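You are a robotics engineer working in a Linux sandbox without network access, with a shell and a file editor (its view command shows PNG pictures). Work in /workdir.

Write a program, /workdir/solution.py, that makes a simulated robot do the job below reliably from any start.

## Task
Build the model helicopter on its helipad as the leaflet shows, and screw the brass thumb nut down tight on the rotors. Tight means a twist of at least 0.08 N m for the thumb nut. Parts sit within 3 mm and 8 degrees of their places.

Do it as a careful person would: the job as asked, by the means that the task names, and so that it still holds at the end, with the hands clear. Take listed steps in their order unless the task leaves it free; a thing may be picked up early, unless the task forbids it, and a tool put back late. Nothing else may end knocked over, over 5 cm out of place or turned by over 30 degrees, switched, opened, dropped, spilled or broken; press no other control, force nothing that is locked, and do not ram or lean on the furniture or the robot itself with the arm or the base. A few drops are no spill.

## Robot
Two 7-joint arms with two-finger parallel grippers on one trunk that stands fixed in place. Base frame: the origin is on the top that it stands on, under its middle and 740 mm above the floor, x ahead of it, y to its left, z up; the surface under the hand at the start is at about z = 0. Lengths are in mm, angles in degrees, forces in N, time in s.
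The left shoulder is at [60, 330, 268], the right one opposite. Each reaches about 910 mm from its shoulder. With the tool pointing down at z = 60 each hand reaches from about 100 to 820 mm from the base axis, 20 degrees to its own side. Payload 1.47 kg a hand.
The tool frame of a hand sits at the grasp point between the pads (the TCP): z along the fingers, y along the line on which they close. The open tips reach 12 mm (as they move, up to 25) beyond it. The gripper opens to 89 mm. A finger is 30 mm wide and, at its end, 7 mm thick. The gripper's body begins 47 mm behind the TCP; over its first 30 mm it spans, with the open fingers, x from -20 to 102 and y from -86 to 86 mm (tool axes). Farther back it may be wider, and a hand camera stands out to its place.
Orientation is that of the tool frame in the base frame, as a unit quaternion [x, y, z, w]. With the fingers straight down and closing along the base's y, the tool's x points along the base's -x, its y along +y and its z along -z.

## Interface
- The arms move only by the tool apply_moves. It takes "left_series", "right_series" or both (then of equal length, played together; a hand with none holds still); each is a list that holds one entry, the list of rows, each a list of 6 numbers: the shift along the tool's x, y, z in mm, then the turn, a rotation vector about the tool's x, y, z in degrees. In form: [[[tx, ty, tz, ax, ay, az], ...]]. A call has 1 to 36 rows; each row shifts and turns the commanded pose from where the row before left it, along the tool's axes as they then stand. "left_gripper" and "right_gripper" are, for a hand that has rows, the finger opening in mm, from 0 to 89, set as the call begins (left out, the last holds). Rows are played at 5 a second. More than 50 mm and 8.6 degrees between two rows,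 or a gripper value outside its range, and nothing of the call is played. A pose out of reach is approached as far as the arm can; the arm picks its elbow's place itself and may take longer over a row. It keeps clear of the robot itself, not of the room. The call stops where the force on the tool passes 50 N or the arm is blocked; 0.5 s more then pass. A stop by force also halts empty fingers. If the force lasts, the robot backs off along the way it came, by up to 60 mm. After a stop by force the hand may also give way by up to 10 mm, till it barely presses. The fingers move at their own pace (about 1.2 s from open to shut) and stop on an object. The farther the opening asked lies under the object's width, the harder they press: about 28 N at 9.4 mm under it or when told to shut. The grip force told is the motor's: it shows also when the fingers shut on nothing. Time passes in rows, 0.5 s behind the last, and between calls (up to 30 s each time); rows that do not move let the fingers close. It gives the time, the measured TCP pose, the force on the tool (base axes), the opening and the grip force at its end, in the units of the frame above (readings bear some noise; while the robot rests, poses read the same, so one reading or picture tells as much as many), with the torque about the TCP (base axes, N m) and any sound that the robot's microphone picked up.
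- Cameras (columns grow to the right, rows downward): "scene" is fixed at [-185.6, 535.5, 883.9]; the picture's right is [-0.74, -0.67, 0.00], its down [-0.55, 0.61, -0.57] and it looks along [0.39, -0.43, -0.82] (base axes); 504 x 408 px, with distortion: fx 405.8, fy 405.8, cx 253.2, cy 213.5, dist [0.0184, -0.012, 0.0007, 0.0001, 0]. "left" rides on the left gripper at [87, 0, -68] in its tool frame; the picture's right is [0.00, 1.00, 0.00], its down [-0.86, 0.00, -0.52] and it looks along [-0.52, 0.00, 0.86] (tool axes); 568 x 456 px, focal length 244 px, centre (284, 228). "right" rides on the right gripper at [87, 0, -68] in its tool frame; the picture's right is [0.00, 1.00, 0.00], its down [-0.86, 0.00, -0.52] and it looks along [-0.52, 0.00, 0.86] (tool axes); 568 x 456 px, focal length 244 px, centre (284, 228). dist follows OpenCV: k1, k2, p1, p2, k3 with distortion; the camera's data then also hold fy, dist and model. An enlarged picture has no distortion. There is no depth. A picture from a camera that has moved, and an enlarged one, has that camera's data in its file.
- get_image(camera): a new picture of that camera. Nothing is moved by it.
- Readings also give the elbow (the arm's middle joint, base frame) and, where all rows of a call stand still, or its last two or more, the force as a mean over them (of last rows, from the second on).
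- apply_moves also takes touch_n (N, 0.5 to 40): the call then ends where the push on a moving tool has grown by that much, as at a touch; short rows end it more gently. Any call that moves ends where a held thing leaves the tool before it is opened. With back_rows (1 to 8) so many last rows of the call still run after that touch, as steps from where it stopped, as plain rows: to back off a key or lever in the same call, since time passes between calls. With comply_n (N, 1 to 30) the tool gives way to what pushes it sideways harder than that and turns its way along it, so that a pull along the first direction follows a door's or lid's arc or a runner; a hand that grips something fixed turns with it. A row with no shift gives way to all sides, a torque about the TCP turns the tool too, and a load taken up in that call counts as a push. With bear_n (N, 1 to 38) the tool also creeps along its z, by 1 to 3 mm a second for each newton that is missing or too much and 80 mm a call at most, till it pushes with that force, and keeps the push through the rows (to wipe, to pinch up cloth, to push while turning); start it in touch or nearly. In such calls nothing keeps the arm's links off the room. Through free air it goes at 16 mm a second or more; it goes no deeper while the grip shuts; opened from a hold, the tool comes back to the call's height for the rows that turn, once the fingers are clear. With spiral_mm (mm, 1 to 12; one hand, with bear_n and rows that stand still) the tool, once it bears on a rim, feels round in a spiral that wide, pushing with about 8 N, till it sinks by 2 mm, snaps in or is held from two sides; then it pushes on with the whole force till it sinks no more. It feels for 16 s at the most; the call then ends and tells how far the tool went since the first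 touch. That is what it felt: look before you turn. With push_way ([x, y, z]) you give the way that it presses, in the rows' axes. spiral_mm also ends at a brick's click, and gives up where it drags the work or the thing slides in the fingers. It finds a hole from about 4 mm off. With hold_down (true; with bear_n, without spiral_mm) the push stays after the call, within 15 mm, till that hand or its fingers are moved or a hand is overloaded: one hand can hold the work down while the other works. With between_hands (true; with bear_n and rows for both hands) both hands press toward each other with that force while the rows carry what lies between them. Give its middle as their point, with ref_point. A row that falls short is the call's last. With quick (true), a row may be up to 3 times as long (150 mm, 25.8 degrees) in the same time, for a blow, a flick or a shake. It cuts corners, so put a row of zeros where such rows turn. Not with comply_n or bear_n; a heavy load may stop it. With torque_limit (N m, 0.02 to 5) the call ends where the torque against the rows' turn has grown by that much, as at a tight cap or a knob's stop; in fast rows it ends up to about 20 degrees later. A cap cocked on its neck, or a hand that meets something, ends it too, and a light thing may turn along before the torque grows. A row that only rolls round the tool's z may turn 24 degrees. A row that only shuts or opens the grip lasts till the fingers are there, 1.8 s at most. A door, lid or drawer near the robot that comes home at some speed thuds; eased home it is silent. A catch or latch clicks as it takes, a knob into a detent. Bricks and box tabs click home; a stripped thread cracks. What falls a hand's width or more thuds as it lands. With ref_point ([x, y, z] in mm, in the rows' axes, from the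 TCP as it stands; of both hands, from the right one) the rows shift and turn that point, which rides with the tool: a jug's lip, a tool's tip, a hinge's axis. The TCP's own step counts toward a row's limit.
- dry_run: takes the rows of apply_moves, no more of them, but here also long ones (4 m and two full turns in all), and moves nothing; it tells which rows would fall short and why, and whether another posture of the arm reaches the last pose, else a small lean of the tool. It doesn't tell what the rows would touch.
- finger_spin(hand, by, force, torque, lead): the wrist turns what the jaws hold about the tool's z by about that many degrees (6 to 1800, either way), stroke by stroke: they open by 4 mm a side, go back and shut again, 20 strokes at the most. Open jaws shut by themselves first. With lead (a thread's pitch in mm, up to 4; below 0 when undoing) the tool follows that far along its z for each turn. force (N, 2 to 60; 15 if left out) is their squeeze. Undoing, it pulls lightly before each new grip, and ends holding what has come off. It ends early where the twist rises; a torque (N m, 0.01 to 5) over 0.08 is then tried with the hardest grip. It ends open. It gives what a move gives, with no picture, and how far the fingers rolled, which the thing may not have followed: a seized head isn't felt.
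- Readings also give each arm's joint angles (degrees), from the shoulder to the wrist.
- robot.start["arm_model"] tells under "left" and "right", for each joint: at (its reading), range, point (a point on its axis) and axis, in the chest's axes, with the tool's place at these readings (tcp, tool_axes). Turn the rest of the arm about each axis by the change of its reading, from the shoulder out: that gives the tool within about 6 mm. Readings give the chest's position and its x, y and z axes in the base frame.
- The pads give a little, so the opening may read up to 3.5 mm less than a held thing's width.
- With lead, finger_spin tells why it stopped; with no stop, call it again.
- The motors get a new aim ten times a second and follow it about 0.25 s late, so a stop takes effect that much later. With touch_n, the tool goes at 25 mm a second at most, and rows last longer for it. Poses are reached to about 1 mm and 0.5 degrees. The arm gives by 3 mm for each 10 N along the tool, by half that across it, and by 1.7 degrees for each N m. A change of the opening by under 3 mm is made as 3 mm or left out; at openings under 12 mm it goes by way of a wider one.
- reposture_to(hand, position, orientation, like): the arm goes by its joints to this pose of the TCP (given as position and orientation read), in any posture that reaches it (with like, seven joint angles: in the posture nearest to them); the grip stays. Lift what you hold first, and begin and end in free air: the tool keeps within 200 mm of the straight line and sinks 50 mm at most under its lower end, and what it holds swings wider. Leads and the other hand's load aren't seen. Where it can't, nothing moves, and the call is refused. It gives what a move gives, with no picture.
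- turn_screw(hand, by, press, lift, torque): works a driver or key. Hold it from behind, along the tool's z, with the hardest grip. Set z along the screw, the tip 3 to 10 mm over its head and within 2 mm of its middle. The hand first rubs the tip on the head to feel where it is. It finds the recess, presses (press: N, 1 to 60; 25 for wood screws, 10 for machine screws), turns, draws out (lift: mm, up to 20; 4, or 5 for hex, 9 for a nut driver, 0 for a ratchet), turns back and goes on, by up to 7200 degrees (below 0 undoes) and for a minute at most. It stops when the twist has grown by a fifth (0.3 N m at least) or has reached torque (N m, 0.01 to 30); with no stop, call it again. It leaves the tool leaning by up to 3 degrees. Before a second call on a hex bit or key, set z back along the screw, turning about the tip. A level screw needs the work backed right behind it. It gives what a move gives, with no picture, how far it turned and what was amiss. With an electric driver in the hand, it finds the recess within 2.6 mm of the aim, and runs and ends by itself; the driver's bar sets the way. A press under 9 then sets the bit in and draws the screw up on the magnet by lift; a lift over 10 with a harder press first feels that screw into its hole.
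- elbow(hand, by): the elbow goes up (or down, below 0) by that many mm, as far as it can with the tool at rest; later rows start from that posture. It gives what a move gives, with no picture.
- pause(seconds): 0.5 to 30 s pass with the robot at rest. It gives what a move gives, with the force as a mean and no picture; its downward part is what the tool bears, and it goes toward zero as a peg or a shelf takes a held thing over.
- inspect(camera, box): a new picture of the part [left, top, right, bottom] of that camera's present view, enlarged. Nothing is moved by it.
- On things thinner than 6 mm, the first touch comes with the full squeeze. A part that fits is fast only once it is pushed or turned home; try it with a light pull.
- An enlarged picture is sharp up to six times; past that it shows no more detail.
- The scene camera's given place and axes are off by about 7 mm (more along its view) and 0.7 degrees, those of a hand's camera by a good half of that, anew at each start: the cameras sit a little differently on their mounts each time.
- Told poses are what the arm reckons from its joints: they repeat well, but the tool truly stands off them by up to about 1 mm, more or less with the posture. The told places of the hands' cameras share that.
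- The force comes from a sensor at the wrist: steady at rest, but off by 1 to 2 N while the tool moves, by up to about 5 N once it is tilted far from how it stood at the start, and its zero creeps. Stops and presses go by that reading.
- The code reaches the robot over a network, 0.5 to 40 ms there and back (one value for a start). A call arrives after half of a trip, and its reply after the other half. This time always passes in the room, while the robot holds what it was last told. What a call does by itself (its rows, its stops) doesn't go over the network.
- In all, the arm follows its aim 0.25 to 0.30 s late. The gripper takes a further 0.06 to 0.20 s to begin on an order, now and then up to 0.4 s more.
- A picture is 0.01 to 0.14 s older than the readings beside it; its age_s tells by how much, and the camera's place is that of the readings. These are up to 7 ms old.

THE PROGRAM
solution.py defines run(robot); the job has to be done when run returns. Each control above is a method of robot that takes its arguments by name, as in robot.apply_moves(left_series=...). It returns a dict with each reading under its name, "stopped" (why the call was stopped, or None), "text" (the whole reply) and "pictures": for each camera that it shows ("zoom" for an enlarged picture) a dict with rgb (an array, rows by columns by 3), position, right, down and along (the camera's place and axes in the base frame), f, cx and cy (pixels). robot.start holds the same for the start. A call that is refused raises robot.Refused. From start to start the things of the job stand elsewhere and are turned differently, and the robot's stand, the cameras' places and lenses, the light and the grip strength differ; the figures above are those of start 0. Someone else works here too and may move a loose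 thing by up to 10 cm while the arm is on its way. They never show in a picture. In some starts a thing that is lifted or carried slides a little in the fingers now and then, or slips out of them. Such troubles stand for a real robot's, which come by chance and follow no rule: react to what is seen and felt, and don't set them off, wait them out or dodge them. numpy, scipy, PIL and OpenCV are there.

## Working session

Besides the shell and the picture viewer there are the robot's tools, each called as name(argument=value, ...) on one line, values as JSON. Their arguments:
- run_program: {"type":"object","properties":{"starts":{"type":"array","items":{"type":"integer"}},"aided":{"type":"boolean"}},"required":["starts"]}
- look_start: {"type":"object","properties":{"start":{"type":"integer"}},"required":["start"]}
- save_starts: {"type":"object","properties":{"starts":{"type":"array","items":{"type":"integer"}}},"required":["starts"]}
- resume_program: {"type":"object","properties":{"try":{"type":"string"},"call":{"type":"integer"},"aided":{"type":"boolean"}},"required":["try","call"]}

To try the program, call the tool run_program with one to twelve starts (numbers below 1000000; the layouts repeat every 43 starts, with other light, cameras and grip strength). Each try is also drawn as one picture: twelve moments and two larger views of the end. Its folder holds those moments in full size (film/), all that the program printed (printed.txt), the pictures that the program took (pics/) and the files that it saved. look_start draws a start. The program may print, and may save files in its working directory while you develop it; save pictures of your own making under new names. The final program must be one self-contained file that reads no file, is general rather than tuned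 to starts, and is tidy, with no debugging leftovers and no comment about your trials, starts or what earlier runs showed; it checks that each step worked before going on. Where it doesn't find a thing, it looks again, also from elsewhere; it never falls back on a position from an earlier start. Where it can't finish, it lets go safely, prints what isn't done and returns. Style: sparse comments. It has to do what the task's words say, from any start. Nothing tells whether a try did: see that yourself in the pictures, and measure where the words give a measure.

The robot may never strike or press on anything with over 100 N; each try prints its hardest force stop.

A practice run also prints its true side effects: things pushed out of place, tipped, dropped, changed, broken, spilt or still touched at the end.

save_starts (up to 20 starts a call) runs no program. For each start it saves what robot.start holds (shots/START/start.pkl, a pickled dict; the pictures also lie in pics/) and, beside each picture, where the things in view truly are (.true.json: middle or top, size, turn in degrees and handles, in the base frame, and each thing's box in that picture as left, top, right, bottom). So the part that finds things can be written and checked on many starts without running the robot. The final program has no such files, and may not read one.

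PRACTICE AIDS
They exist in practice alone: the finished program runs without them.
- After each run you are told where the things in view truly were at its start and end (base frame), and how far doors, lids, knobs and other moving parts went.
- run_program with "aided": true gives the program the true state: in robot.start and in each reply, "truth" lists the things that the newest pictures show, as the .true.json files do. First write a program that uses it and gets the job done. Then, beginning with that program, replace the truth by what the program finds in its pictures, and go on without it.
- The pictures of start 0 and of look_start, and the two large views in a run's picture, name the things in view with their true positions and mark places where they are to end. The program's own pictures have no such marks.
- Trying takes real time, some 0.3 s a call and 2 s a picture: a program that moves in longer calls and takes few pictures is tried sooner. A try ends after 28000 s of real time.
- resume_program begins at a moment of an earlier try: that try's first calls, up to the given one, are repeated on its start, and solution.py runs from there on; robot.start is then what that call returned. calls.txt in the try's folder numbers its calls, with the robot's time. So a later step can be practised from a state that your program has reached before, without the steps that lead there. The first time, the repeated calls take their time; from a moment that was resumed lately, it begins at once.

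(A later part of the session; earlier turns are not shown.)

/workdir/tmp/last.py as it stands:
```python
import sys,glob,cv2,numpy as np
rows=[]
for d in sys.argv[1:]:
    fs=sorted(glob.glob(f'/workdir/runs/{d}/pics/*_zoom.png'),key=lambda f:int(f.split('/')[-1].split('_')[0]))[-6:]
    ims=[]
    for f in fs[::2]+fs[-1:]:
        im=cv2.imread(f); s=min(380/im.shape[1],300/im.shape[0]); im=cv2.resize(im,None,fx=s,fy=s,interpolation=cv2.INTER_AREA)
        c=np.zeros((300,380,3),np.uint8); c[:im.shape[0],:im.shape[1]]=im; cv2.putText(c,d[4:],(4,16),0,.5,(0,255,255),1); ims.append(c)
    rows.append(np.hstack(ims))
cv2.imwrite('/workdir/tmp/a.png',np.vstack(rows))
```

View /workdir/tmp/a.png

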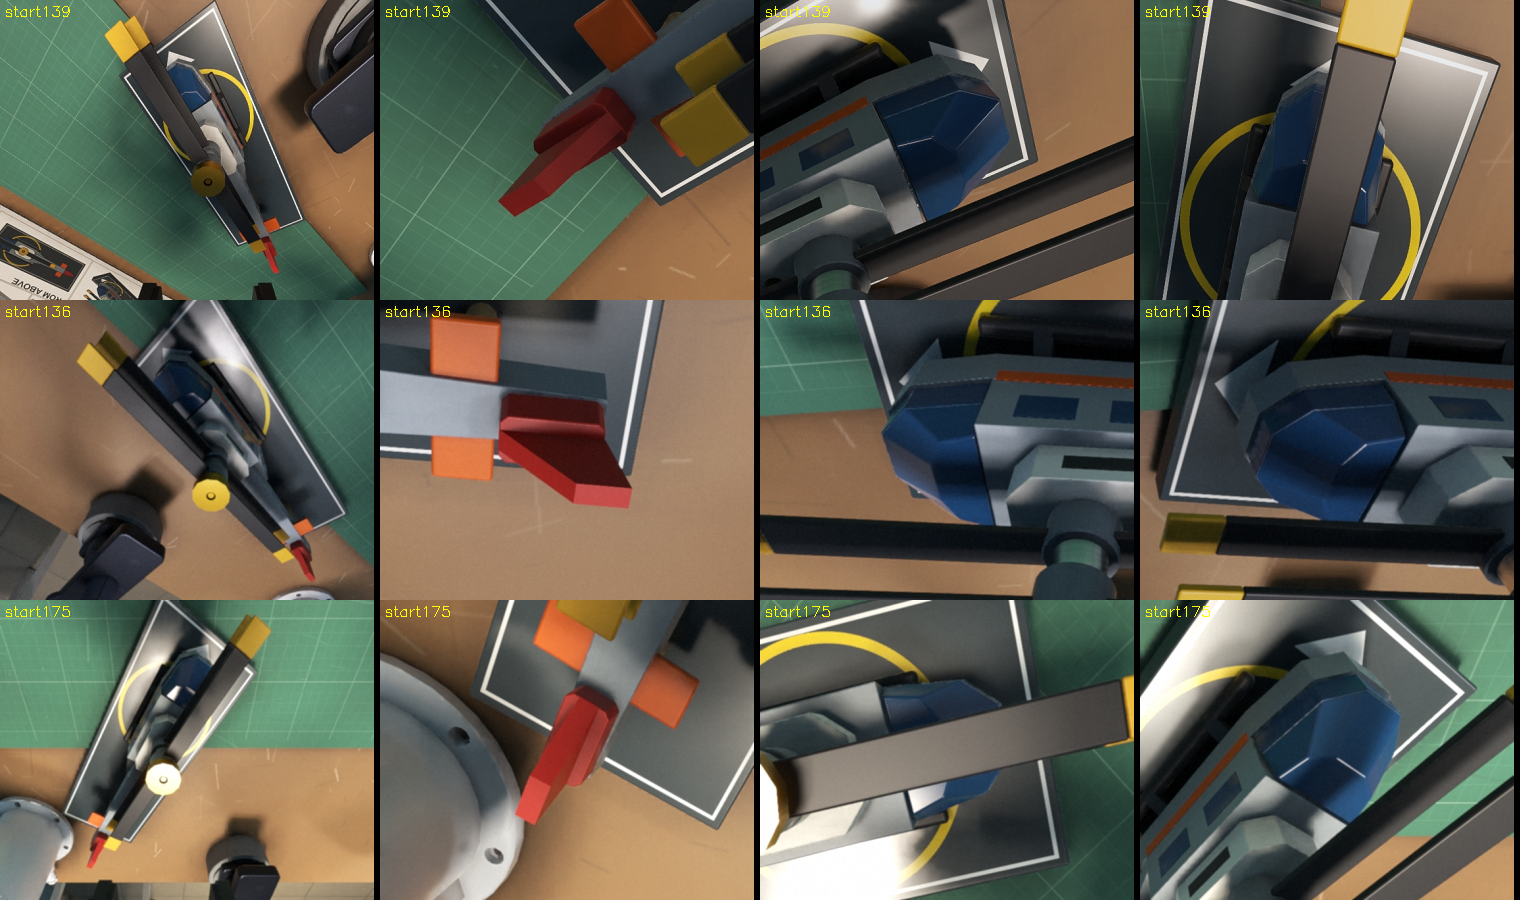

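run_program(starts=[142,143,144,145,146,147])

```text
start 142: the program ran to its end; ended at 804 s after 496 calls; force stops 0; side effects: none; picture: runs/057_start142/film.png
truly, at the start (base frame, mm): helipad middle [239.0, -25.0, 37.0], turned 84.0 degrees; landing gear middle [235.0, 284.0, 16.0], turned 125.0 degrees; cabin middle [320.0, 305.0, 63.0], turned -91.0 degrees; canopy middle [256.0, -213.0, 21.0], turned 11.0 degrees; tail boom middle [452.0, 351.0, 20.0], turned 129.0 degrees; engine cowl middle [464.0, -233.0, 16.0], turned -59.0 degrees; rotor middle [432.0, 81.0, 15.0], turned 107.0 degrees; rotor middle [457.0, -309.0, 15.0], turned -6.0 degrees; rotor spacer middle [301.0, 154.0, 14.0], turned 95.0 degrees; thumb nut middle [460.0, -128.0, 15.0], turned -115.0 degrees; helicopter project board middle [335.0, 3.0, 6.0], turned -91.0 degrees; helicopter leaflet middle [611.0, -31.0, 133.0], turned -90.0 degrees
truly, at the end (base frame, mm): helipad middle [239.0, -24.0, 37.0], turned 84.0 degrees; landing gear middle [244.0, 26.0, 34.0], turned -96.0 degrees; cabin middle [244.0, 29.0, 96.0], turned 85.0 degrees; canopy middle [248.0, 75.0, 70.0], turned 86.0 degrees; tail boom middle [234.0, -73.0, 77.0], turned 83.0 degrees; tail fin middle [227.0, -127.0, 97.0], turned 84.0 degrees; engine cowl middle [244.0, 22.0, 91.0], turned 86.0 degrees; rotor middle [244.0, 25.0, 106.0], turned -94.0 degrees; rotor middle [244.0, 25.0, 132.0], turned 87.0 degrees; rotor spacer middle [244.0, 25.0, 119.0], turned 19.0 degrees; thumb nut middle [244.0, 26.0, 146.0], turned -150.0 degrees
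the right arm was stopped: stopped (right hand): the held thing left the tool; trying again
The helicopter is built and its nut is tight.

start 143: the program ran to its end; ended at 732 s after 454 calls; force stops 0; side effects: none; picture: runs/057_start143/film.png
truly, at the start (base frame, mm): helipad middle [244.0, -56.0, 37.0], turned 91.0 degrees; landing gear middle [208.0, 196.0, 16.0], turned -137.0 degrees; cabin middle [312.0, 288.0, 63.0], turned 176.0 degrees; tail boom middle [389.0, 215.0, 20.0], turned 175.0 degrees; tail fin middle [288.0, -259.0, 25.0], turned -12.0 degrees; engine cowl middle [353.0, -147.0, 16.0], turned -158.0 degrees; rotor middle [400.0, -1.0, 15.0], turned 68.0 degrees; rotor middle [445.0, -332.0, 15.0], turned -153.0 degrees; rotor spacer middle [351.0, 139.0, 14.0], turned 14.0 degrees; thumb nut middle [418.0, -231.0, 15.0], turned 86.0 degrees; helicopter leaflet middle [602.0, -8.0, 133.0], turned -89.0 degrees; helicopter project board middle [335.0, -45.0, 6.0], turned -90.0 degrees
truly, at the end (base frame, mm): helipad middle [244.0, -56.0, 37.0], turned 91.0 degrees; landing gear middle [243.0, -6.0, 34.0], turned 91.0 degrees; cabin middle [243.0, -3.0, 96.0], turned 92.0 degrees; canopy middle [241.0, 44.0, 70.0], turned 92.0 degrees; tail boom middle [245.0, -105.0, 77.0], turned 91.0 degrees; tail fin middle [246.0, -159.0, 97.0], turned 91.0 degrees; engine cowl middle [243.0, -10.0, 91.0], turned 91.0 degrees; rotor middle [243.0, -6.0, 106.0], turned 93.0 degrees; rotor middle [243.0, -6.0, 132.0], turned -88.0 degrees; rotor spacer middle [243.0, -6.0, 119.0], turned 152.0 degrees; thumb nut middle [243.0, -6.0, 146.0], turned 170.0 degrees
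The helicopter is built and its nut is tight.

start 144: the program ran to its end; ended at 761 s after 479 calls; force stops 0; side effects: none; picture: runs/057_start144/film.png
truly, at the start (base frame, mm): helipad middle [256.0, -119.0, 37.0], turned -89.0 degrees; landing gear middle [219.0, 114.0, 16.0], turned 14.0 degrees; cabin middle [338.0, 233.0, 63.0], turned 94.0 degrees; canopy middle [212.0, -467.0, 21.0], turned -12.0 degrees; tail boom middle [205.0, 212.0, 20.0], turned -14.0 degrees; tail fin middle [361.0, -494.0, 25.0], turned 133.0 degrees; engine cowl middle [302.0, -397.0, 16.0], turned 129.0 degrees; rotor middle [389.0, -96.0, 15.0], turned -89.0 degrees; rotor middle [440.0, -316.0, 15.0], turned -108.0 degrees; rotor spacer middle [399.0, 45.0, 14.0], turned 122.0 degrees; thumb nut middle [360.0, -384.0, 15.0], turned 91.0 degrees; tray middle [210.0, -860.0, 15.0], turned -90.0 degrees; helicopter leaflet middle [604.0, -65.0, 133.0], turned -92.0 degrees; helicopter project board middle [324.0, -117.0, 6.0], turned -89.0 degrees; dabber middle [220.0, -1010.0, 30.0], turned -90.0 degrees
truly, at the end (base frame, mm): helipad middle [256.0, -119.0, 37.0], turned -89.0 degrees; landing gear middle [257.0, -169.0, 34.0], turned -89.0 degrees; cabin middle [258.0, -172.0, 96.0], turned -88.0 degrees; canopy middle [259.0, -218.0, 70.0], turned -88.0 degrees; tail boom middle [254.0, -70.0, 77.0], turned -89.0 degrees; engine cowl middle [257.0, -165.0, 91.0], turned -87.0 degrees; rotor middle [257.0, -168.0, 106.0], turned 93.0 degrees; rotor middle [257.0, -168.0, 132.0], turned 93.0 degrees; rotor spacer middle [257.0, -168.0, 119.0], turned -145.0 degrees; thumb nut middle [257.0, -169.0, 146.0], turned 92.0 degrees
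the boom isn't where it was; trying again
The helicopter is built and its nut is tight.

start 145: the program ran to its end; ended at 878 s after 583 calls; force stops 0; side effects: none; picture: runs/057_start145/film.png
truly, at the start (base frame, mm): helipad middle [201.0, 65.0, 35.0], turned -118.0 degrees; landing gear middle [218.0, 301.0, 16.0], turned 51.0 degrees; cabin middle [315.0, 357.0, 63.0], turned -90.0 degrees; canopy middle [184.0, -191.0, 18.0], turned -94.0 degrees; tail boom middle [433.0, 369.0, 23.0], turned 78.0 degrees; tail fin middle [242.0, -119.0, 25.0], turned 104.0 degrees; engine cowl middle [297.0, -286.0, 16.0], turned -126.0 degrees; rotor middle [395.0, 130.0, 15.0], turned -79.0 degrees; rotor middle [457.0, -125.0, 15.0], turned 92.0 degrees; rotor spacer middle [484.0, 228.0, 6.0], turned 66.0 degrees; thumb nut middle [357.0, -224.0, 15.0], turned -165.0 degrees; helicopter project board middle [335.0, 55.0, 6.0], turned -90.0 degrees; helicopter leaflet middle [608.0, 41.0, 133.0], turned -89.0 degrees
truly, at the end (base frame, mm): helipad middle [201.0, 65.0, 35.0], turned -118.0 degrees; landing gear middle [178.0, 21.0, 31.0], turned -118.0 degrees; cabin middle [172.0, 19.0, 93.0], turned -117.0 degrees; canopy middle [153.0, -23.0, 65.0], turned -117.0 degrees; tail boom middle [221.0, 109.0, 78.0], turned -119.0 degrees; tail fin middle [245.0, 156.0, 99.0], turned -118.0 degrees; engine cowl middle [175.0, 25.0, 88.0], turned -117.0 degrees; rotor middle [173.0, 21.0, 103.0], turned -115.0 degrees; rotor middle [171.0, 21.0, 129.0], turned -115.0 degrees; rotor spacer middle [172.0, 21.0, 116.0], turned 42.0 degrees; thumb nut middle [170.0, 21.0, 143.0], turned 95.0 degrees
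the cabin didn't come up with the hand; trying again
the cabin didn't come up with the hand; trying again
the rotor isn't where it was; trying again
the right arm was stopped: stopped (right hand): the held thing left the tool; trying again
The helicopter is built and its nut is tight.

start 146: the program ran to its end; ended at 772 s after 476 calls; force stops 0; side effects: none; picture: runs/057_start146/film.png
truly, at the start (base frame, mm): helipad middle [211.0, -94.0, 37.0], turned -89.0 degrees; landing gear middle [146.0, 176.0, 16.0], turned 44.0 degrees; cabin middle [262.0, 297.0, 62.0], turned 67.0 degrees; canopy middle [232.0, -342.0, 21.0], turned -8.0 degrees; tail boom middle [343.0, 129.0, 21.0], turned -72.0 degrees; tail fin middle [310.0, -469.0, 25.0], turned -148.0 degrees; engine cowl middle [407.0, -91.0, 16.0], turned 143.0 degrees; rotor middle [344.0, -73.0, 15.0], turned -89.0 degrees; rotor middle [381.0, -331.0, 15.0], turned -107.0 degrees; rotor spacer middle [395.0, 244.0, 14.0], turned -2.0 degrees; thumb nut middle [254.0, -281.0, 15.0], turned 129.0 degrees; helicopter leaflet middle [558.0, -125.0, 133.0], turned -88.0 degrees; helicopter project board middle [279.0, -93.0, 6.0], turned -89.0 degrees
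truly, at the end (base frame, mm): helipad middle [211.0, -94.0, 37.0], turned -89.0 degrees; landing gear middle [212.0, -145.0, 34.0], turned 91.0 degrees; cabin middle [212.0, -147.0, 96.0], turned -88.0 degrees; canopy middle [213.0, -194.0, 70.0], turned -88.0 degrees; tail boom middle [210.0, -45.0, 77.0], turned -90.0 degrees; tail fin middle [211.0, 9.0, 97.0], turned -90.0 degrees; engine cowl middle [211.0, -140.0, 91.0], turned -89.0 degrees; rotor middle [212.0, -144.0, 106.0], turned -88.0 degrees; rotor middle [212.0, -144.0, 132.0], turned -88.0 degrees; rotor spacer middle [212.0, -144.0, 119.0], turned -103.0 degrees; thumb nut middle [212.0, -144.0, 146.0], turned 73.0 degrees
The helicopter is built and its nut is tight.

start 147: the program ran to its end; ended at 793 s after 522 calls; force stops 0; side effects: none; picture: runs/057_start147/film.png
truly, at the start (base frame, mm): helipad middle [199.0, 50.0, 37.0], turned -70.0 degrees; landing gear middle [274.0, 294.0, 16.0], turned -30.0 degrees; cabin middle [287.0, 434.0, 63.0], turned 91.0 degrees; canopy middle [287.0, -147.0, 21.0], turned 54.0 degrees; tail boom middle [479.0, 398.0, 20.0], turned -11.0 degrees; tail fin middle [230.0, -259.0, 25.0], turned -95.0 degrees; engine cowl middle [385.0, -77.0, 16.0], turned 28.0 degrees; rotor middle [399.0, 79.0, 15.0], turned -91.0 degrees; rotor middle [430.0, -269.0, 15.0], turned -106.0 degrees; thumb nut middle [335.0, -285.0, 15.0], turned 44.0 degrees; helicopter leaflet middle [599.0, -72.0, 133.0], turned -90.0 degrees; helicopter project board middle [334.0, 60.0, 6.0], turned -91.0 degrees
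truly, at the end (base frame, mm): helipad middle [199.0, 50.0, 37.0], turned -70.0 degrees; landing gear middle [216.0, 3.0, 34.0], turned 109.0 degrees; cabin middle [217.0, 0.0, 96.0], turned -69.0 degrees; canopy middle [234.0, -44.0, 70.0], turned -69.0 degrees; tail boom middle [182.0, 96.0, 77.0], turned -71.0 degrees; tail fin middle [164.0, 147.0, 97.0], turned -71.0 degrees; engine cowl middle [214.0, 6.0, 91.0], turned -70.0 degrees; rotor middle [216.0, 3.0, 132.0], turned -68.0 degrees; rotor middle [216.0, 3.0, 106.0], turned -68.0 degrees
The helicopter is built and its nut is tight.
```

```bash
cd /workdir; python tmp/last.py 057_start144 057_start147 057_start145; grep -c . runs/057_start147/calls.txt; grep finger_spin runs/057_start147/calls.txt; ls runs/057_start147/pics | tail -24 | tr '\n' ' '
```

```text
522
494 647.0 s finger_spin
496 699.8 s finger_spin
498 759.8 s finger_spin
512_zoom.json 512_zoom.png 513_zoom.json 513_zoom.png 521_zoom.json 521_zoom.png 524_zoom.json 524_zoom.png 527_zoom.json 527_zoom.png 535_zoom.json 535_zoom.png 551_zoom.json 551_zoom.png 554_zoom.json 554_zoom.png 557_zoom.json 557_zoom.png 560_zoom.json 560_zoom.png 563_zoom.json 563_zoom.png 566_zoom.json 566_zoom.png 
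```

View /workdir/tmp/a.png

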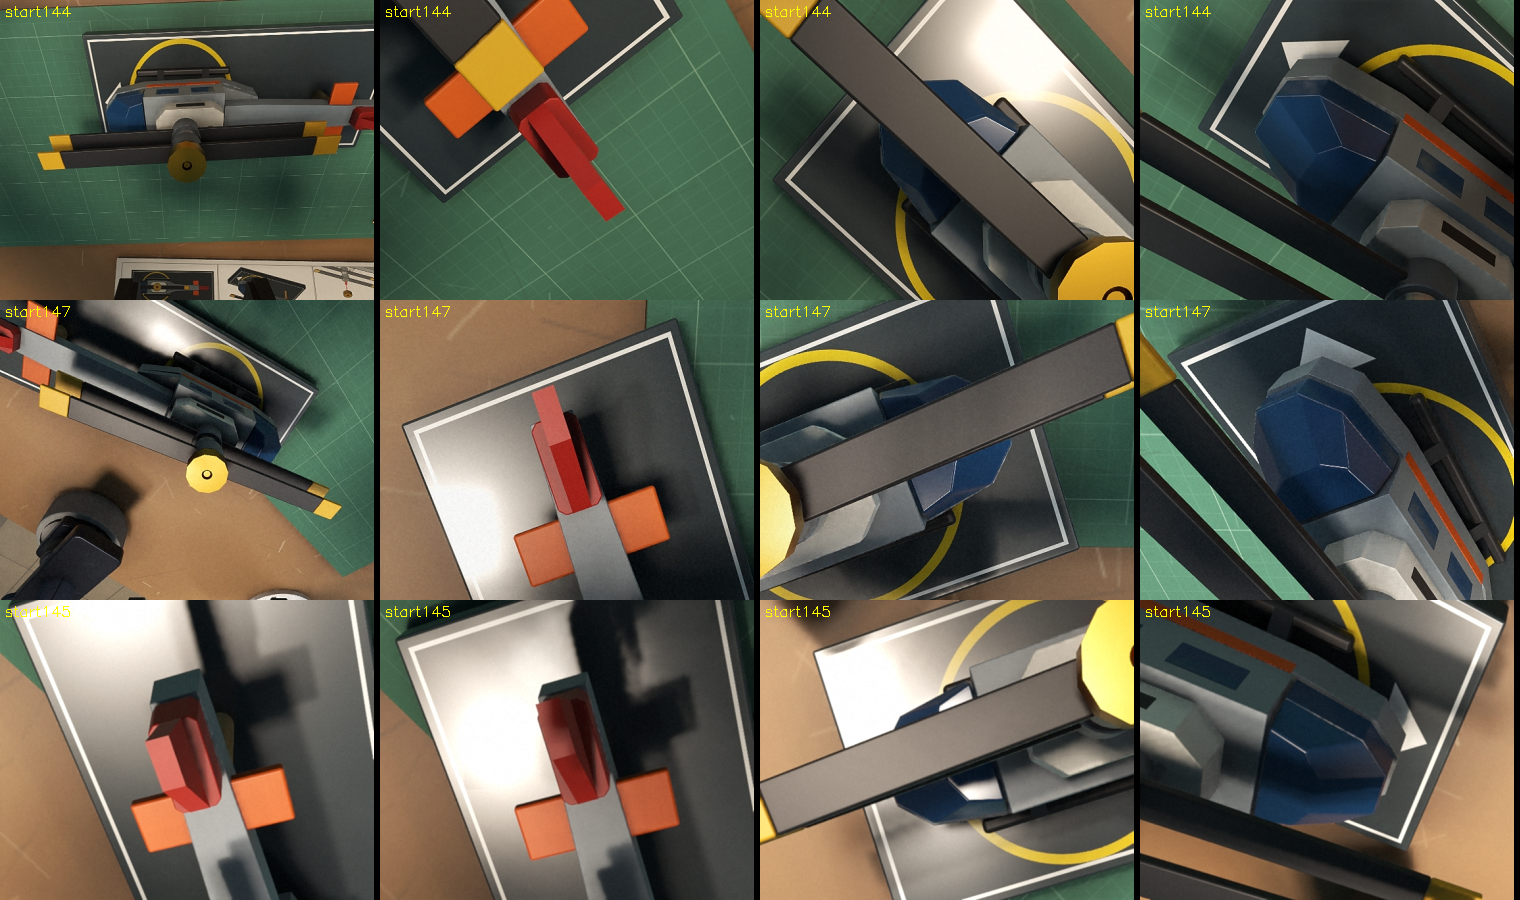

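run_program(starts=[5007,5008,5009,5010,5011,5012,5013,5014,5015,5016,5017,5018])

```text
start 5007: the program ran to its end; ended at 815 s after 518 calls; force stops 0; side effects: none; picture: runs/058_start5007/film.png
truly, at the start (base frame, mm): helipad middle [190.0, -94.0, 37.0], turned -106.0 degrees; landing gear middle [391.0, 104.0, 16.0], turned 73.0 degrees; cabin middle [245.0, 236.0, 63.0], turned -52.0 degrees; canopy middle [223.0, -478.0, 21.0], turned 88.0 degrees; tail boom middle [396.0, 239.0, 20.0], turned 169.0 degrees; tail fin middle [211.0, -402.0, 25.0], turned -60.0 degrees; engine cowl middle [402.0, -265.0, 16.0], turned -166.0 degrees; rotor middle [388.0, -74.0, 15.0], turned -86.0 degrees; rotor middle [388.0, -423.0, 15.0], turned 173.0 degrees; rotor spacer middle [454.0, 27.0, 14.0], turned 91.0 degrees; thumb nut middle [453.0, -347.0, 15.0], turned -53.0 degrees; helicopter project board middle [324.0, -99.0, 6.0], turned -86.0 degrees; helicopter leaflet middle [617.0, -86.0, 133.0], turned -90.0 degrees
truly, at the end (base frame, mm): helipad middle [190.0, -94.0, 37.0], turned -106.0 degrees; landing gear middle [176.0, -142.0, 33.0], turned -106.0 degrees; cabin middle [175.0, -144.0, 96.0], turned -105.0 degrees; canopy middle [164.0, -190.0, 69.0], turned -105.0 degrees; tail boom middle [203.0, -46.0, 77.0], turned -106.0 degrees; tail fin middle [217.0, 6.0, 97.0], turned -106.0 degrees; engine cowl middle [177.0, -138.0, 91.0], turned -105.0 degrees; rotor middle [176.0, -142.0, 106.0], turned 76.0 degrees; rotor middle [176.0, -142.0, 132.0], turned 75.0 degrees; rotor spacer middle [176.0, -142.0, 119.0], turned -55.0 degrees; thumb nut middle [176.0, -142.0, 146.0], turned -56.0 degrees
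The helicopter is built and its nut is tight.

start 5008: the program ran to its end; ended at 1531 s after 998 calls; force stops 0; side effects: none; picture: runs/058_start5008/film.png
truly, at the start (base frame, mm): helipad middle [197.0, -43.0, 37.0], turned -90.0 degrees; landing gear middle [159.0, 235.0, 16.0], turned -60.0 degrees; cabin middle [255.0, 364.0, 60.0], turned -40.0 degrees; canopy middle [182.0, -216.0, 21.0], turned 9.0 degrees; tail boom middle [373.0, 278.0, 22.0], turned 86.0 degrees; tail fin middle [134.0, -236.0, 25.0], turned 139.0 degrees; engine cowl middle [314.0, -243.0, 16.0], turned 98.0 degrees; rotor middle [339.0, 35.0, 15.0], turned 78.0 degrees; rotor middle [399.0, -348.0, 15.0], turned 82.0 degrees; rotor spacer middle [282.0, 244.0, 14.0], turned 72.0 degrees; thumb nut middle [401.0, -71.0, 15.0], turned -175.0 degrees; helicopter leaflet middle [539.0, 114.0, 133.0], turned -90.0 degrees; helicopter project board middle [265.0, -42.0, 6.0], turned -90.0 degrees
truly, at the end (base frame, mm): helipad middle [197.0, -42.0, 37.0], turned -90.0 degrees; landing gear middle [198.0, -93.0, 34.0], turned 91.0 degrees; cabin middle [198.0, -95.0, 96.0], turned -89.0 degrees; canopy middle [199.0, -142.0, 70.0], turned -89.0 degrees; tail boom middle [197.0, 7.0, 77.0], turned -91.0 degrees; tail fin middle [198.0, 61.0, 97.0], turned -91.0 degrees; engine cowl middle [198.0, -88.0, 91.0], turned -88.0 degrees; rotor middle [198.0, -92.0, 106.0], turned 92.0 degrees; rotor middle [198.0, -92.0, 132.0], turned 93.0 degrees; rotor spacer middle [198.0, -92.0, 119.0], turned -18.0 degrees; thumb nut middle [198.0, -92.0, 146.0], turned 105.0 degrees
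the cabin didn't come up with the hand; trying again
the right arm was stopped: stopped (right hand): the held thing left the tool; trying again
The helicopter is built and its nut is tight.

start 5009: the program ran to its end; ended at 1020 s after 657 calls; force stops 0; side effects: none; picture: runs/058_start5009/film.png
truly, at the start (base frame, mm): helipad middle [234.0, 27.0, 37.0], turned 91.0 degrees; landing gear middle [201.0, 434.0, 16.0], turned -174.0 degrees; cabin middle [296.0, 405.0, 63.0], turned -90.0 degrees; canopy middle [207.0, -247.0, 21.0], turned -126.0 degrees; tail boom middle [425.0, 347.0, 23.0], turned -71.0 degrees; tail fin middle [193.0, -166.0, 25.0], turned 155.0 degrees; engine cowl middle [363.0, -56.0, 16.0], turned 1.0 degrees; rotor middle [428.0, 41.0, 15.0], turned -92.0 degrees; rotor middle [484.0, -212.0, 7.0], turned 16.0 degrees; rotor spacer middle [210.0, 308.0, 14.0], turned 138.0 degrees; thumb nut middle [359.0, 28.0, 15.0], turned 175.0 degrees; helicopter leaflet middle [603.0, 72.0, 133.0], turned -91.0 degrees; helicopter project board middle [317.0, 103.0, 6.0], turned -90.0 degrees
truly, at the end (base frame, mm): helipad middle [233.0, 27.0, 37.0], turned 91.0 degrees; landing gear middle [233.0, 77.0, 34.0], turned -89.0 degrees; cabin middle [233.0, 80.0, 96.0], turned 92.0 degrees; canopy middle [231.0, 127.0, 70.0], turned 92.0 degrees; tail boom middle [236.0, -22.0, 77.0], turned 91.0 degrees; tail fin middle [237.0, -76.0, 97.0], turned 91.0 degrees; engine cowl middle [233.0, 74.0, 91.0], turned 92.0 degrees; rotor middle [233.0, 77.0, 132.0], turned 92.0 degrees; rotor middle [232.0, 77.0, 106.0], turned 92.0 degrees; thumb nut middle [233.0, 77.0, 146.0], turned -78.0 degrees
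the left arm was stopped: stopped (left hand): the held thing left the tool; trying again
the canopy isn't where it was; trying again
The helicopter is built and its nut is tight.

start 5010: the program ran to its end; ended at 823 s after 519 calls; force stops 0; side effects: none; picture: runs/058_start5010/film.png
truly, at the start (base frame, mm): helipad middle [226.0, 6.0, 37.0], turned -124.0 degrees; landing gear middle [302.0, 211.0, 16.0], turned 38.0 degrees; cabin middle [307.0, 413.0, 60.0], turned -156.0 degrees; canopy middle [256.0, -302.0, 21.0], turned -115.0 degrees; tail boom middle [367.0, 309.0, 22.0], turned -177.0 degrees; tail fin middle [206.0, -367.0, 25.0], turned 6.0 degrees; engine cowl middle [349.0, -218.0, 16.0], turned -34.0 degrees; rotor middle [400.0, 25.0, 15.0], turned -90.0 degrees; rotor middle [437.0, -207.0, 15.0], turned -104.0 degrees; rotor spacer middle [411.0, 231.0, 14.0], turned -153.0 degrees; thumb nut middle [324.0, -357.0, 15.0], turned -51.0 degrees; helicopter leaflet middle [601.0, 65.0, 133.0], turned -89.0 degrees; helicopter project board middle [335.0, 5.0, 6.0], turned -90.0 degrees
truly, at the end (base frame, mm): helipad middle [224.0, 6.0, 37.0], turned -124.0 degrees; landing gear middle [196.0, -36.0, 33.0], turned -124.0 degrees; cabin middle [191.0, -37.0, 95.0], turned -123.0 degrees; canopy middle [167.0, -77.0, 68.0], turned -123.0 degrees; tail boom middle [249.0, 47.0, 78.0], turned -125.0 degrees; tail fin middle [279.0, 92.0, 99.0], turned -125.0 degrees; engine cowl middle [195.0, -32.0, 90.0], turned -123.0 degrees; rotor middle [191.0, -34.0, 131.0], turned -123.0 degrees; rotor middle [192.0, -35.0, 105.0], turned -122.0 degrees; rotor spacer middle [192.0, -34.0, 118.0], turned 168.0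 degrees; thumb nut middle [191.0, -34.0, 145.0], turned 170.0 degrees
the second rotor isn't where it was; trying again
The helicopter is built and its nut is tight.

start 5011: the program ran to its end; ended at 858 s after 547 calls; force stops 0; side effects: none; picture: runs/058_start5011/film.png
truly, at the start (base frame, mm): helipad middle [183.0, 42.0, 35.0], turned -55.0 degrees; landing gear middle [212.0, 328.0, 16.0], turned -159.0 degrees; cabin middle [299.0, 356.0, 63.0], turned -90.0 degrees; canopy middle [192.0, -347.0, 16.0], turned -38.0 degrees; tail boom middle [413.0, 370.0, 20.0], turned 9.0 degrees; tail fin middle [195.0, -256.0, 25.0], turned 126.0 degrees; engine cowl middle [302.0, -243.0, 16.0], turned -34.0 degrees; rotor middle [435.0, 93.0, 15.0], turned 108.0 degrees; rotor middle [430.0, -262.0, 15.0], turned 44.0 degrees; rotor spacer middle [224.0, 423.0, 14.0], turned 4.0 degrees; thumb nut middle [442.0, -49.0, 15.0], turned -152.0 degrees; helicopter project board middle [318.0, 54.0, 6.0], turned -90.0 degrees; helicopter leaflet middle [615.0, 110.0, 133.0], turned -91.0 degrees
truly, at the end (base frame, mm): helipad middle [182.0, 41.0, 35.0], turned -55.0 degrees; landing gear middle [211.0, 0.0, 33.0], turned -55.0 degrees; cabin middle [209.0, -2.0, 96.0], turned -54.0 degrees; canopy middle [238.0, -40.0, 71.0], turned -54.0 degrees; tail boom middle [151.0, 81.0, 74.0], turned -55.0 degrees; tail fin middle [119.0, 125.0, 91.0], turned -55.0 degrees; engine cowl middle [205.0, 4.0, 91.0], turned -54.0 degrees; rotor middle [206.0, 0.0, 106.0], turned -53.0 degrees; rotor middle [205.0, 0.0, 131.0], turned -52.0 degrees; rotor spacer middle [206.0, 0.0, 119.0], turned 17.0 degrees; thumb nut middle [204.0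, 0.0, 146.0], turned -161.0 degrees
The helicopter is built and its nut is tight.

start 5012: the program ran to its end; ended at 873 s after 584 calls; force stops 0; side effects: none; picture: runs/058_start5012/film.png
truly, at the start (base frame, mm): helipad middle [223.0, -16.0, 36.0], turned -54.0 degrees; landing gear middle [238.0, 276.0, 16.0], turned -66.0 degrees; cabin middle [336.0, 283.0, 63.0], turned -87.0 degrees; canopy middle [275.0, -383.0, 18.0], turned -137.0 degrees; tail boom middle [461.0, 230.0, 20.0], turned 81.0 degrees; tail fin middle [213.0, -313.0, 25.0], turned 56.0 degrees; engine cowl middle [456.0, -267.0, 16.0], turned 38.0 degrees; rotor middle [400.0, 25.0, 15.0], turned -90.0 degrees; rotor middle [473.0, -22.0, 15.0], turned -97.0 degrees; rotor spacer middle [398.0, 220.0, 14.0], turned -139.0 degrees; thumb nut middle [458.0, -190.0, 15.0], turned 136.0 degrees; helicopter leaflet middle [613.0, -6.0, 133.0], turned -90.0 degrees; helicopter project board middle [335.0, 5.0, 6.0], turned -90.0 degrees
truly, at the end (base frame, mm): helipad middle [223.0, -16.0, 36.0], turned -54.0 degrees; landing gear middle [253.0, -57.0, 33.0], turned 126.0 degrees; cabin middle [254.0, -59.0, 96.0], turned -53.0 degrees; canopy middle [282.0, -96.0, 69.0], turned -53.0 degrees; tail boom middle [194.0, 23.0, 76.0], turned -54.0 degrees; tail fin middle [161.0, 67.0, 95.0], turned -54.0 degrees; engine cowl middle [250.0, -53.0, 90.0], turned -54.0 degrees; rotor middle [253.0, -56.0, 105.0], turned 129.0 degrees; rotor middle [252.0, -56.0, 131.0], turned -53.0 degrees; rotor spacer middle [252.0, -56.0, 118.0], turned -78.0 degrees; thumb nut middle [252.0, -56.0, 145.0], turned -176.0 degrees
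the spacer doesn't go on; trying again
The helicopter is built and its nut is tight.

start 5013: the program ran to its end; ended at 919 s after 645 calls; force stops 0; side effects: none; picture: runs/058_start5013/film.png
truly, at the start (base frame, mm): helipad middle [210.0, 80.0, 35.0], turned 32.0 degrees; landing gear middle [272.0, 322.0, 16.0], turned -148.0 degrees; cabin middle [351.0, 476.0, 63.0], turned 151.0 degrees; canopy middle [289.0, -177.0, 21.0], turned -47.0 degrees; tail boom middle [412.0, 299.0, 22.0], turned 38.0 degrees; tail fin middle [270.0, -271.0, 25.0], turned 75.0 degrees; engine cowl middle [342.0, -87.0, 16.0], turned -35.0 degrees; rotor middle [401.0, 119.0, 15.0], turned -88.0 degrees; rotor middle [387.0, -249.0, 15.0], turned 102.0 degrees; rotor spacer middle [353.0, 397.0, 14.0], turned -25.0 degrees; thumb nut middle [433.0, -33.0, 15.0], turned -81.0 degrees; helicopter leaflet middle [613.0, 84.0, 133.0], turned -90.0 degrees; helicopter project board middle [337.0, 97.0, 6.0], turned -88.0 degrees
truly, at the end (base frame, mm): helipad middle [210.0, 80.0, 35.0], turned 32.0 degrees; landing gear middle [253.0, 107.0, 33.0], turned -147.0 degrees; cabin middle [254.0, 109.0, 95.0], turned 33.0 degrees; canopy middle [293.0, 135.0, 70.0], turned 33.0 degrees; tail boom middle [169.0, 54.0, 74.0], turned 32.0 degrees; tail fin middle [123.0, 24.0, 93.0], turned 32.0 degrees; engine cowl middle [248.0, 105.0, 90.0], turned 34.0 degrees; rotor middle [250.0, 107.0, 131.0], turned 35.0 degrees; rotor middle [251.0, 107.0, 105.0], turned -145.0 degrees; rotor spacer middle [250.0, 107.0, 118.0], turned 148.0 degrees; thumb nut middle [250.0, 107.0, 145.0], turned 4.0 degrees
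the fin doesn't go on; trying again
the right arm was stopped: stopped (right hand): the held thing left the tool; trying again
the right arm was stopped: stopped (right hand): the held thing left the tool; trying again
the right arm was stopped: stopped (right hand): the held thing left the tool; trying again
The helicopter is built and its nut is tight.

start 5014: the program ran to its end; ended at 814 s after 517 calls; force stops 0; side effects: none; picture: runs/058_start5014/film.png
truly, at the start (base frame, mm): helipad middle [170.0, -22.0, 37.0], turned 85.0 degrees; landing gear middle [158.0, 218.0, 16.0], turned 151.0 degrees; cabin middle [219.0, 342.0, 63.0], turned -34.0 degrees; canopy middle [168.0, -383.0, 17.0], turned -30.0 degrees; tail boom middle [399.0, 345.0, 20.0], turned 149.0 degrees; tail fin middle [151.0, -309.0, 25.0], turned 104.0 degrees; engine cowl middle [396.0, -120.0, 16.0], turned -60.0 degrees; rotor middle [360.0, 79.0, 15.0], turned -52.0 degrees; rotor middle [358.0, -286.0, 15.0], turned -67.0 degrees; rotor spacer middle [370.0, 262.0, 14.0], turned -130.0 degrees; thumb nut middle [261.0, -90.0, 15.0], turned 12.0 degrees; helicopter leaflet middle [556.0, -14.0, 133.0], turned -91.0 degrees; helicopter project board middle [276.0, 9.0, 6.0], turned -91.0 degrees
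truly, at the end (base frame, mm): helipad middle [170.0, -21.0, 37.0], turned 85.0 degrees; landing gear middle [174.0, 29.0, 34.0], turned -95.0 degrees; cabin middle [174.0, 31.0, 96.0], turned 86.0 degrees; canopy middle [177.0, 78.0, 70.0], turned 86.0 degrees; tail boom middle [167.0, -70.0, 77.0], turned 85.0 degrees; tail fin middle [163.0, -124.0, 97.0], turned 85.0 degrees; engine cowl middle [173.0, 24.0, 91.0], turned 87.0 degrees; rotor middle [174.0, 28.0, 106.0], turned -93.0 degrees; rotor middle [174.0, 28.0, 132.0], turned 86.0 degrees; rotor spacer middle [174.0, 28.0, 119.0], turned 63.0 degrees; thumb nut middle [174.0, 28.0, 146.0], turned 102.0 degrees
The helicopter is built and its nut is tight.

start 5015: the program ran to its end; ended at 859 s after 577 calls; force stops 0; side effects: none; picture: runs/058_start5015/film.png
truly, at the start (base frame, mm): helipad middle [263.0, -83.0, 37.0], turned -90.0 degrees; landing gear middle [241.0, 122.0, 16.0], turned -90.0 degrees; cabin middle [273.0, 243.0, 63.0], turned -27.0 degrees; canopy middle [206.0, -390.0, 21.0], turned 38.0 degrees; tail boom middle [461.0, 235.0, 21.0], turned 42.0 degrees; tail fin middle [280.0, -494.0, 17.0], turned 50.0 degrees; engine cowl middle [417.0, -277.0, 16.0], turned -93.0 degrees; rotor middle [396.0, -63.0, 15.0], turned -90.0 degrees; rotor middle [408.0, -420.0, 15.0], turned -56.0 degrees; rotor spacer middle [343.0, 14.0, 14.0], turned -60.0 degrees; thumb nut middle [468.0, -271.0, 15.0], turned 158.0 degrees; helicopter leaflet middle [611.0, -74.0, 133.0], turned -91.0 degrees; helicopter project board middle [331.0, -83.0, 6.0], turned -90.0 degrees
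truly, at the end (base frame, mm): helipad middle [263.0, -83.0, 37.0], turned -90.0 degrees; landing gear middle [263.0, -133.0, 34.0], turned 90.0 degrees; cabin middle [263.0, -136.0, 96.0], turned -89.0 degrees; canopy middle [263.0, -182.0, 70.0], turned -89.0 degrees; tail boom middle [263.0, -34.0, 77.0], turned -91.0 degrees; tail fin middle [264.0, 20.0, 97.0], turned -91.0 degrees; engine cowl middle [262.0, -129.0, 91.0], turned -89.0 degrees; rotor middle [262.0, -133.0, 106.0], turned -89.0 degrees; rotor middle [262.0, -133.0, 132.0], turned 91.0 degrees; rotor spacer middle [263.0, -133.0, 119.0], turned 105.0 degrees; thumb nut middle [263.0, -133.0, 146.0], turned 89.0 degrees
the cowl isn't where it was; trying again
the rotor isn't seen in the fingers as it should be; trying again
The helicopter is built and its nut is tight.

start 5016: the program ran to its end; ended at 824 s after 524 calls; force stops 0; side effects: none; picture: runs/058_start5016/film.png
truly, at the start (base frame, mm): helipad middle [263.0, -38.0, 37.0], turned -88.0 degrees; landing gear middle [235.0, 166.0, 16.0], turned -88.0 degrees; cabin middle [241.0, 302.0, 63.0], turned -116.0 degrees; canopy middle [259.0, -234.0, 21.0], turned 36.0 degrees; tail boom middle [445.0, 322.0, 20.0], turned 166.0 degrees; tail fin middle [222.0, -445.0, 6.0], turned -23.0 degrees; engine cowl middle [311.0, -333.0, 16.0], turned 160.0 degrees; rotor middle [433.0, -54.0, 15.0], turned 68.0 degrees; rotor middle [405.0, -330.0, 15.0], turned -71.0 degrees; rotor spacer middle [316.0, 289.0, 14.0], turned -116.0 degrees; thumb nut middle [346.0, -30.0, 15.0], turned 104.0 degrees; helicopter leaflet middle [602.0, -25.0, 133.0], turned -92.0 degrees; helicopter project board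 middle [331.0, -36.0, 6.0], turned -88.0 degrees
truly, at the end (base frame, mm): helipad middle [264.0, -38.0, 37.0], turned -88.0 degrees; landing gear middle [265.0, -88.0, 34.0], turned -88.0 degrees; cabin middle [265.0, -91.0, 96.0], turned -87.0 degrees; canopy middle [268.0, -138.0, 70.0], turned -87.0 degrees; tail boom middle [261.0, 10.0, 77.0], turned -89.0 degrees; tail fin middle [260.0, 64.0, 97.0], turned -88.0 degrees; engine cowl middle [265.0, -85.0, 91.0], turned -87.0 degrees; rotor middle [265.0, -88.0, 132.0], turned -88.0 degrees; rotor middle [265.0, -88.0, 106.0], turned -87.0 degrees; rotor spacer middle [265.0, -88.0, 119.0], turned -175.0 degrees; thumb nut middle [265.0, -88.0, 146.0], turned 49.0 degrees
The helicopter is built and its nut is tight.

start 5017: the program ran to its end; ended at 791 s after 499 calls; force stops 0; side effects: none; picture: runs/058_start5017/film.png
truly, at the start (base frame, mm): helipad middle [216.0, -5.0, 37.0], turned -91.0 degrees; landing gear middle [161.0, 212.0, 16.0], turned 113.0 degrees; cabin middle [266.0, 338.0, 63.0], turned 38.0 degrees; tail boom middle [391.0, 309.0, 23.0], turned -71.0 degrees; tail fin middle [197.0, -425.0, 6.0], turned -19.0 degrees; engine cowl middle [272.0, -318.0, 16.0], turned -36.0 degrees; rotor middle [320.0, -35.0, 15.0], turned -87.0 degrees; rotor middle [367.0, -283.0, 15.0], turned -91.0 degrees; rotor spacer middle [281.0, 156.0, 14.0], turned -142.0 degrees; thumb nut middle [411.0, -290.0, 15.0], turned 34.0 degrees; helicopter leaflet middle [567.0, 113.0, 133.0], turned -90.0 degrees; helicopter project board middle [284.0, -6.0, 6.0], turned -91.0 degrees
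truly, at the end (base frame, mm): helipad middle [216.0, -5.0, 37.0], turned -91.0 degrees; landing gear middle [216.0, -55.0, 34.0], turned -91.0 degrees; cabin middle [216.0, -58.0, 96.0], turned -90.0 degrees; canopy middle [216.0, -104.0, 70.0], turned -90.0 degrees; tail boom middle [217.0, 44.0, 77.0], turned -91.0 degrees; tail fin middle [218.0, 98.0, 97.0], turned -91.0 degrees; engine cowl middle [216.0, -50.0, 91.0], turned -89.0 degrees; rotor middle [216.0, -54.0, 106.0], turned -89.0 degrees; rotor middle [216.0, -55.0, 132.0], turned 91.0 degrees; rotor spacer middle [216.0, -54.0, 119.0], turned -110.0 degrees; thumb nut middle [216.0, -55.0, 146.0], turned -14.0 degrees
The helicopter is built and its nut is tight.

start 5018: the program ran to its end; ended at 827 s after 512 calls; force stops 0; side effects: none; picture: runs/058_start5018/film.png
truly, at the start (base frame, mm): helipad middle [224.0, -98.0, 37.0], turned -101.0 degrees; landing gear middle [202.0, 170.0, 16.0], turned -12.0 degrees; cabin middle [278.0, 300.0, 61.0], turned -162.0 degrees; canopy middle [245.0, -416.0, 21.0], turned 23.0 degrees; tail boom middle [448.0, 193.0, 22.0], turned -35.0 degrees; engine cowl middle [428.0, -276.0, 16.0], turned 149.0 degrees; rotor middle [383.0, -77.0, 15.0], turned -91.0 degrees; rotor middle [352.0, -333.0, 15.0], turned 90.0 degrees; rotor spacer middle [347.0, 25.0, 14.0], turned -66.0 degrees; thumb nut middle [430.0, -202.0, 15.0], turned 62.0 degrees; helicopter leaflet middle [585.0, -138.0, 133.0], turned -91.0 degrees; helicopter project board middle [318.0, -96.0, 6.0], turned -91.0 degrees
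truly, at the end (base frame, mm): helipad middle [224.0, -98.0, 37.0], turned -101.0 degrees; landing gear middle [215.0, -147.0, 34.0], turned 79.0 degrees; cabin middle [214.0, -150.0, 96.0], turned -100.0 degrees; canopy middle [207.0, -196.0, 69.0], turned -99.0 degrees; tail boom middle [232.0, -50.0, 77.0], turned -101.0 degrees; tail fin middle [242.0, 3.0, 97.0], turned -100.0 degrees; engine cowl middle [215.0, -143.0, 91.0], turned -100.0 degrees; rotor middle [215.0, -147.0, 106.0], turned -98.0 degrees; rotor middle [215.0, -147.0, 132.0], turned -99.0 degrees; rotor spacer middle [215.0, -147.0, 119.0], turned 135.0 degrees; thumb nut middle [214.0, -147.0, 146.0], turned -21.0 degrees
The helicopter is built and its nut is tight.
```

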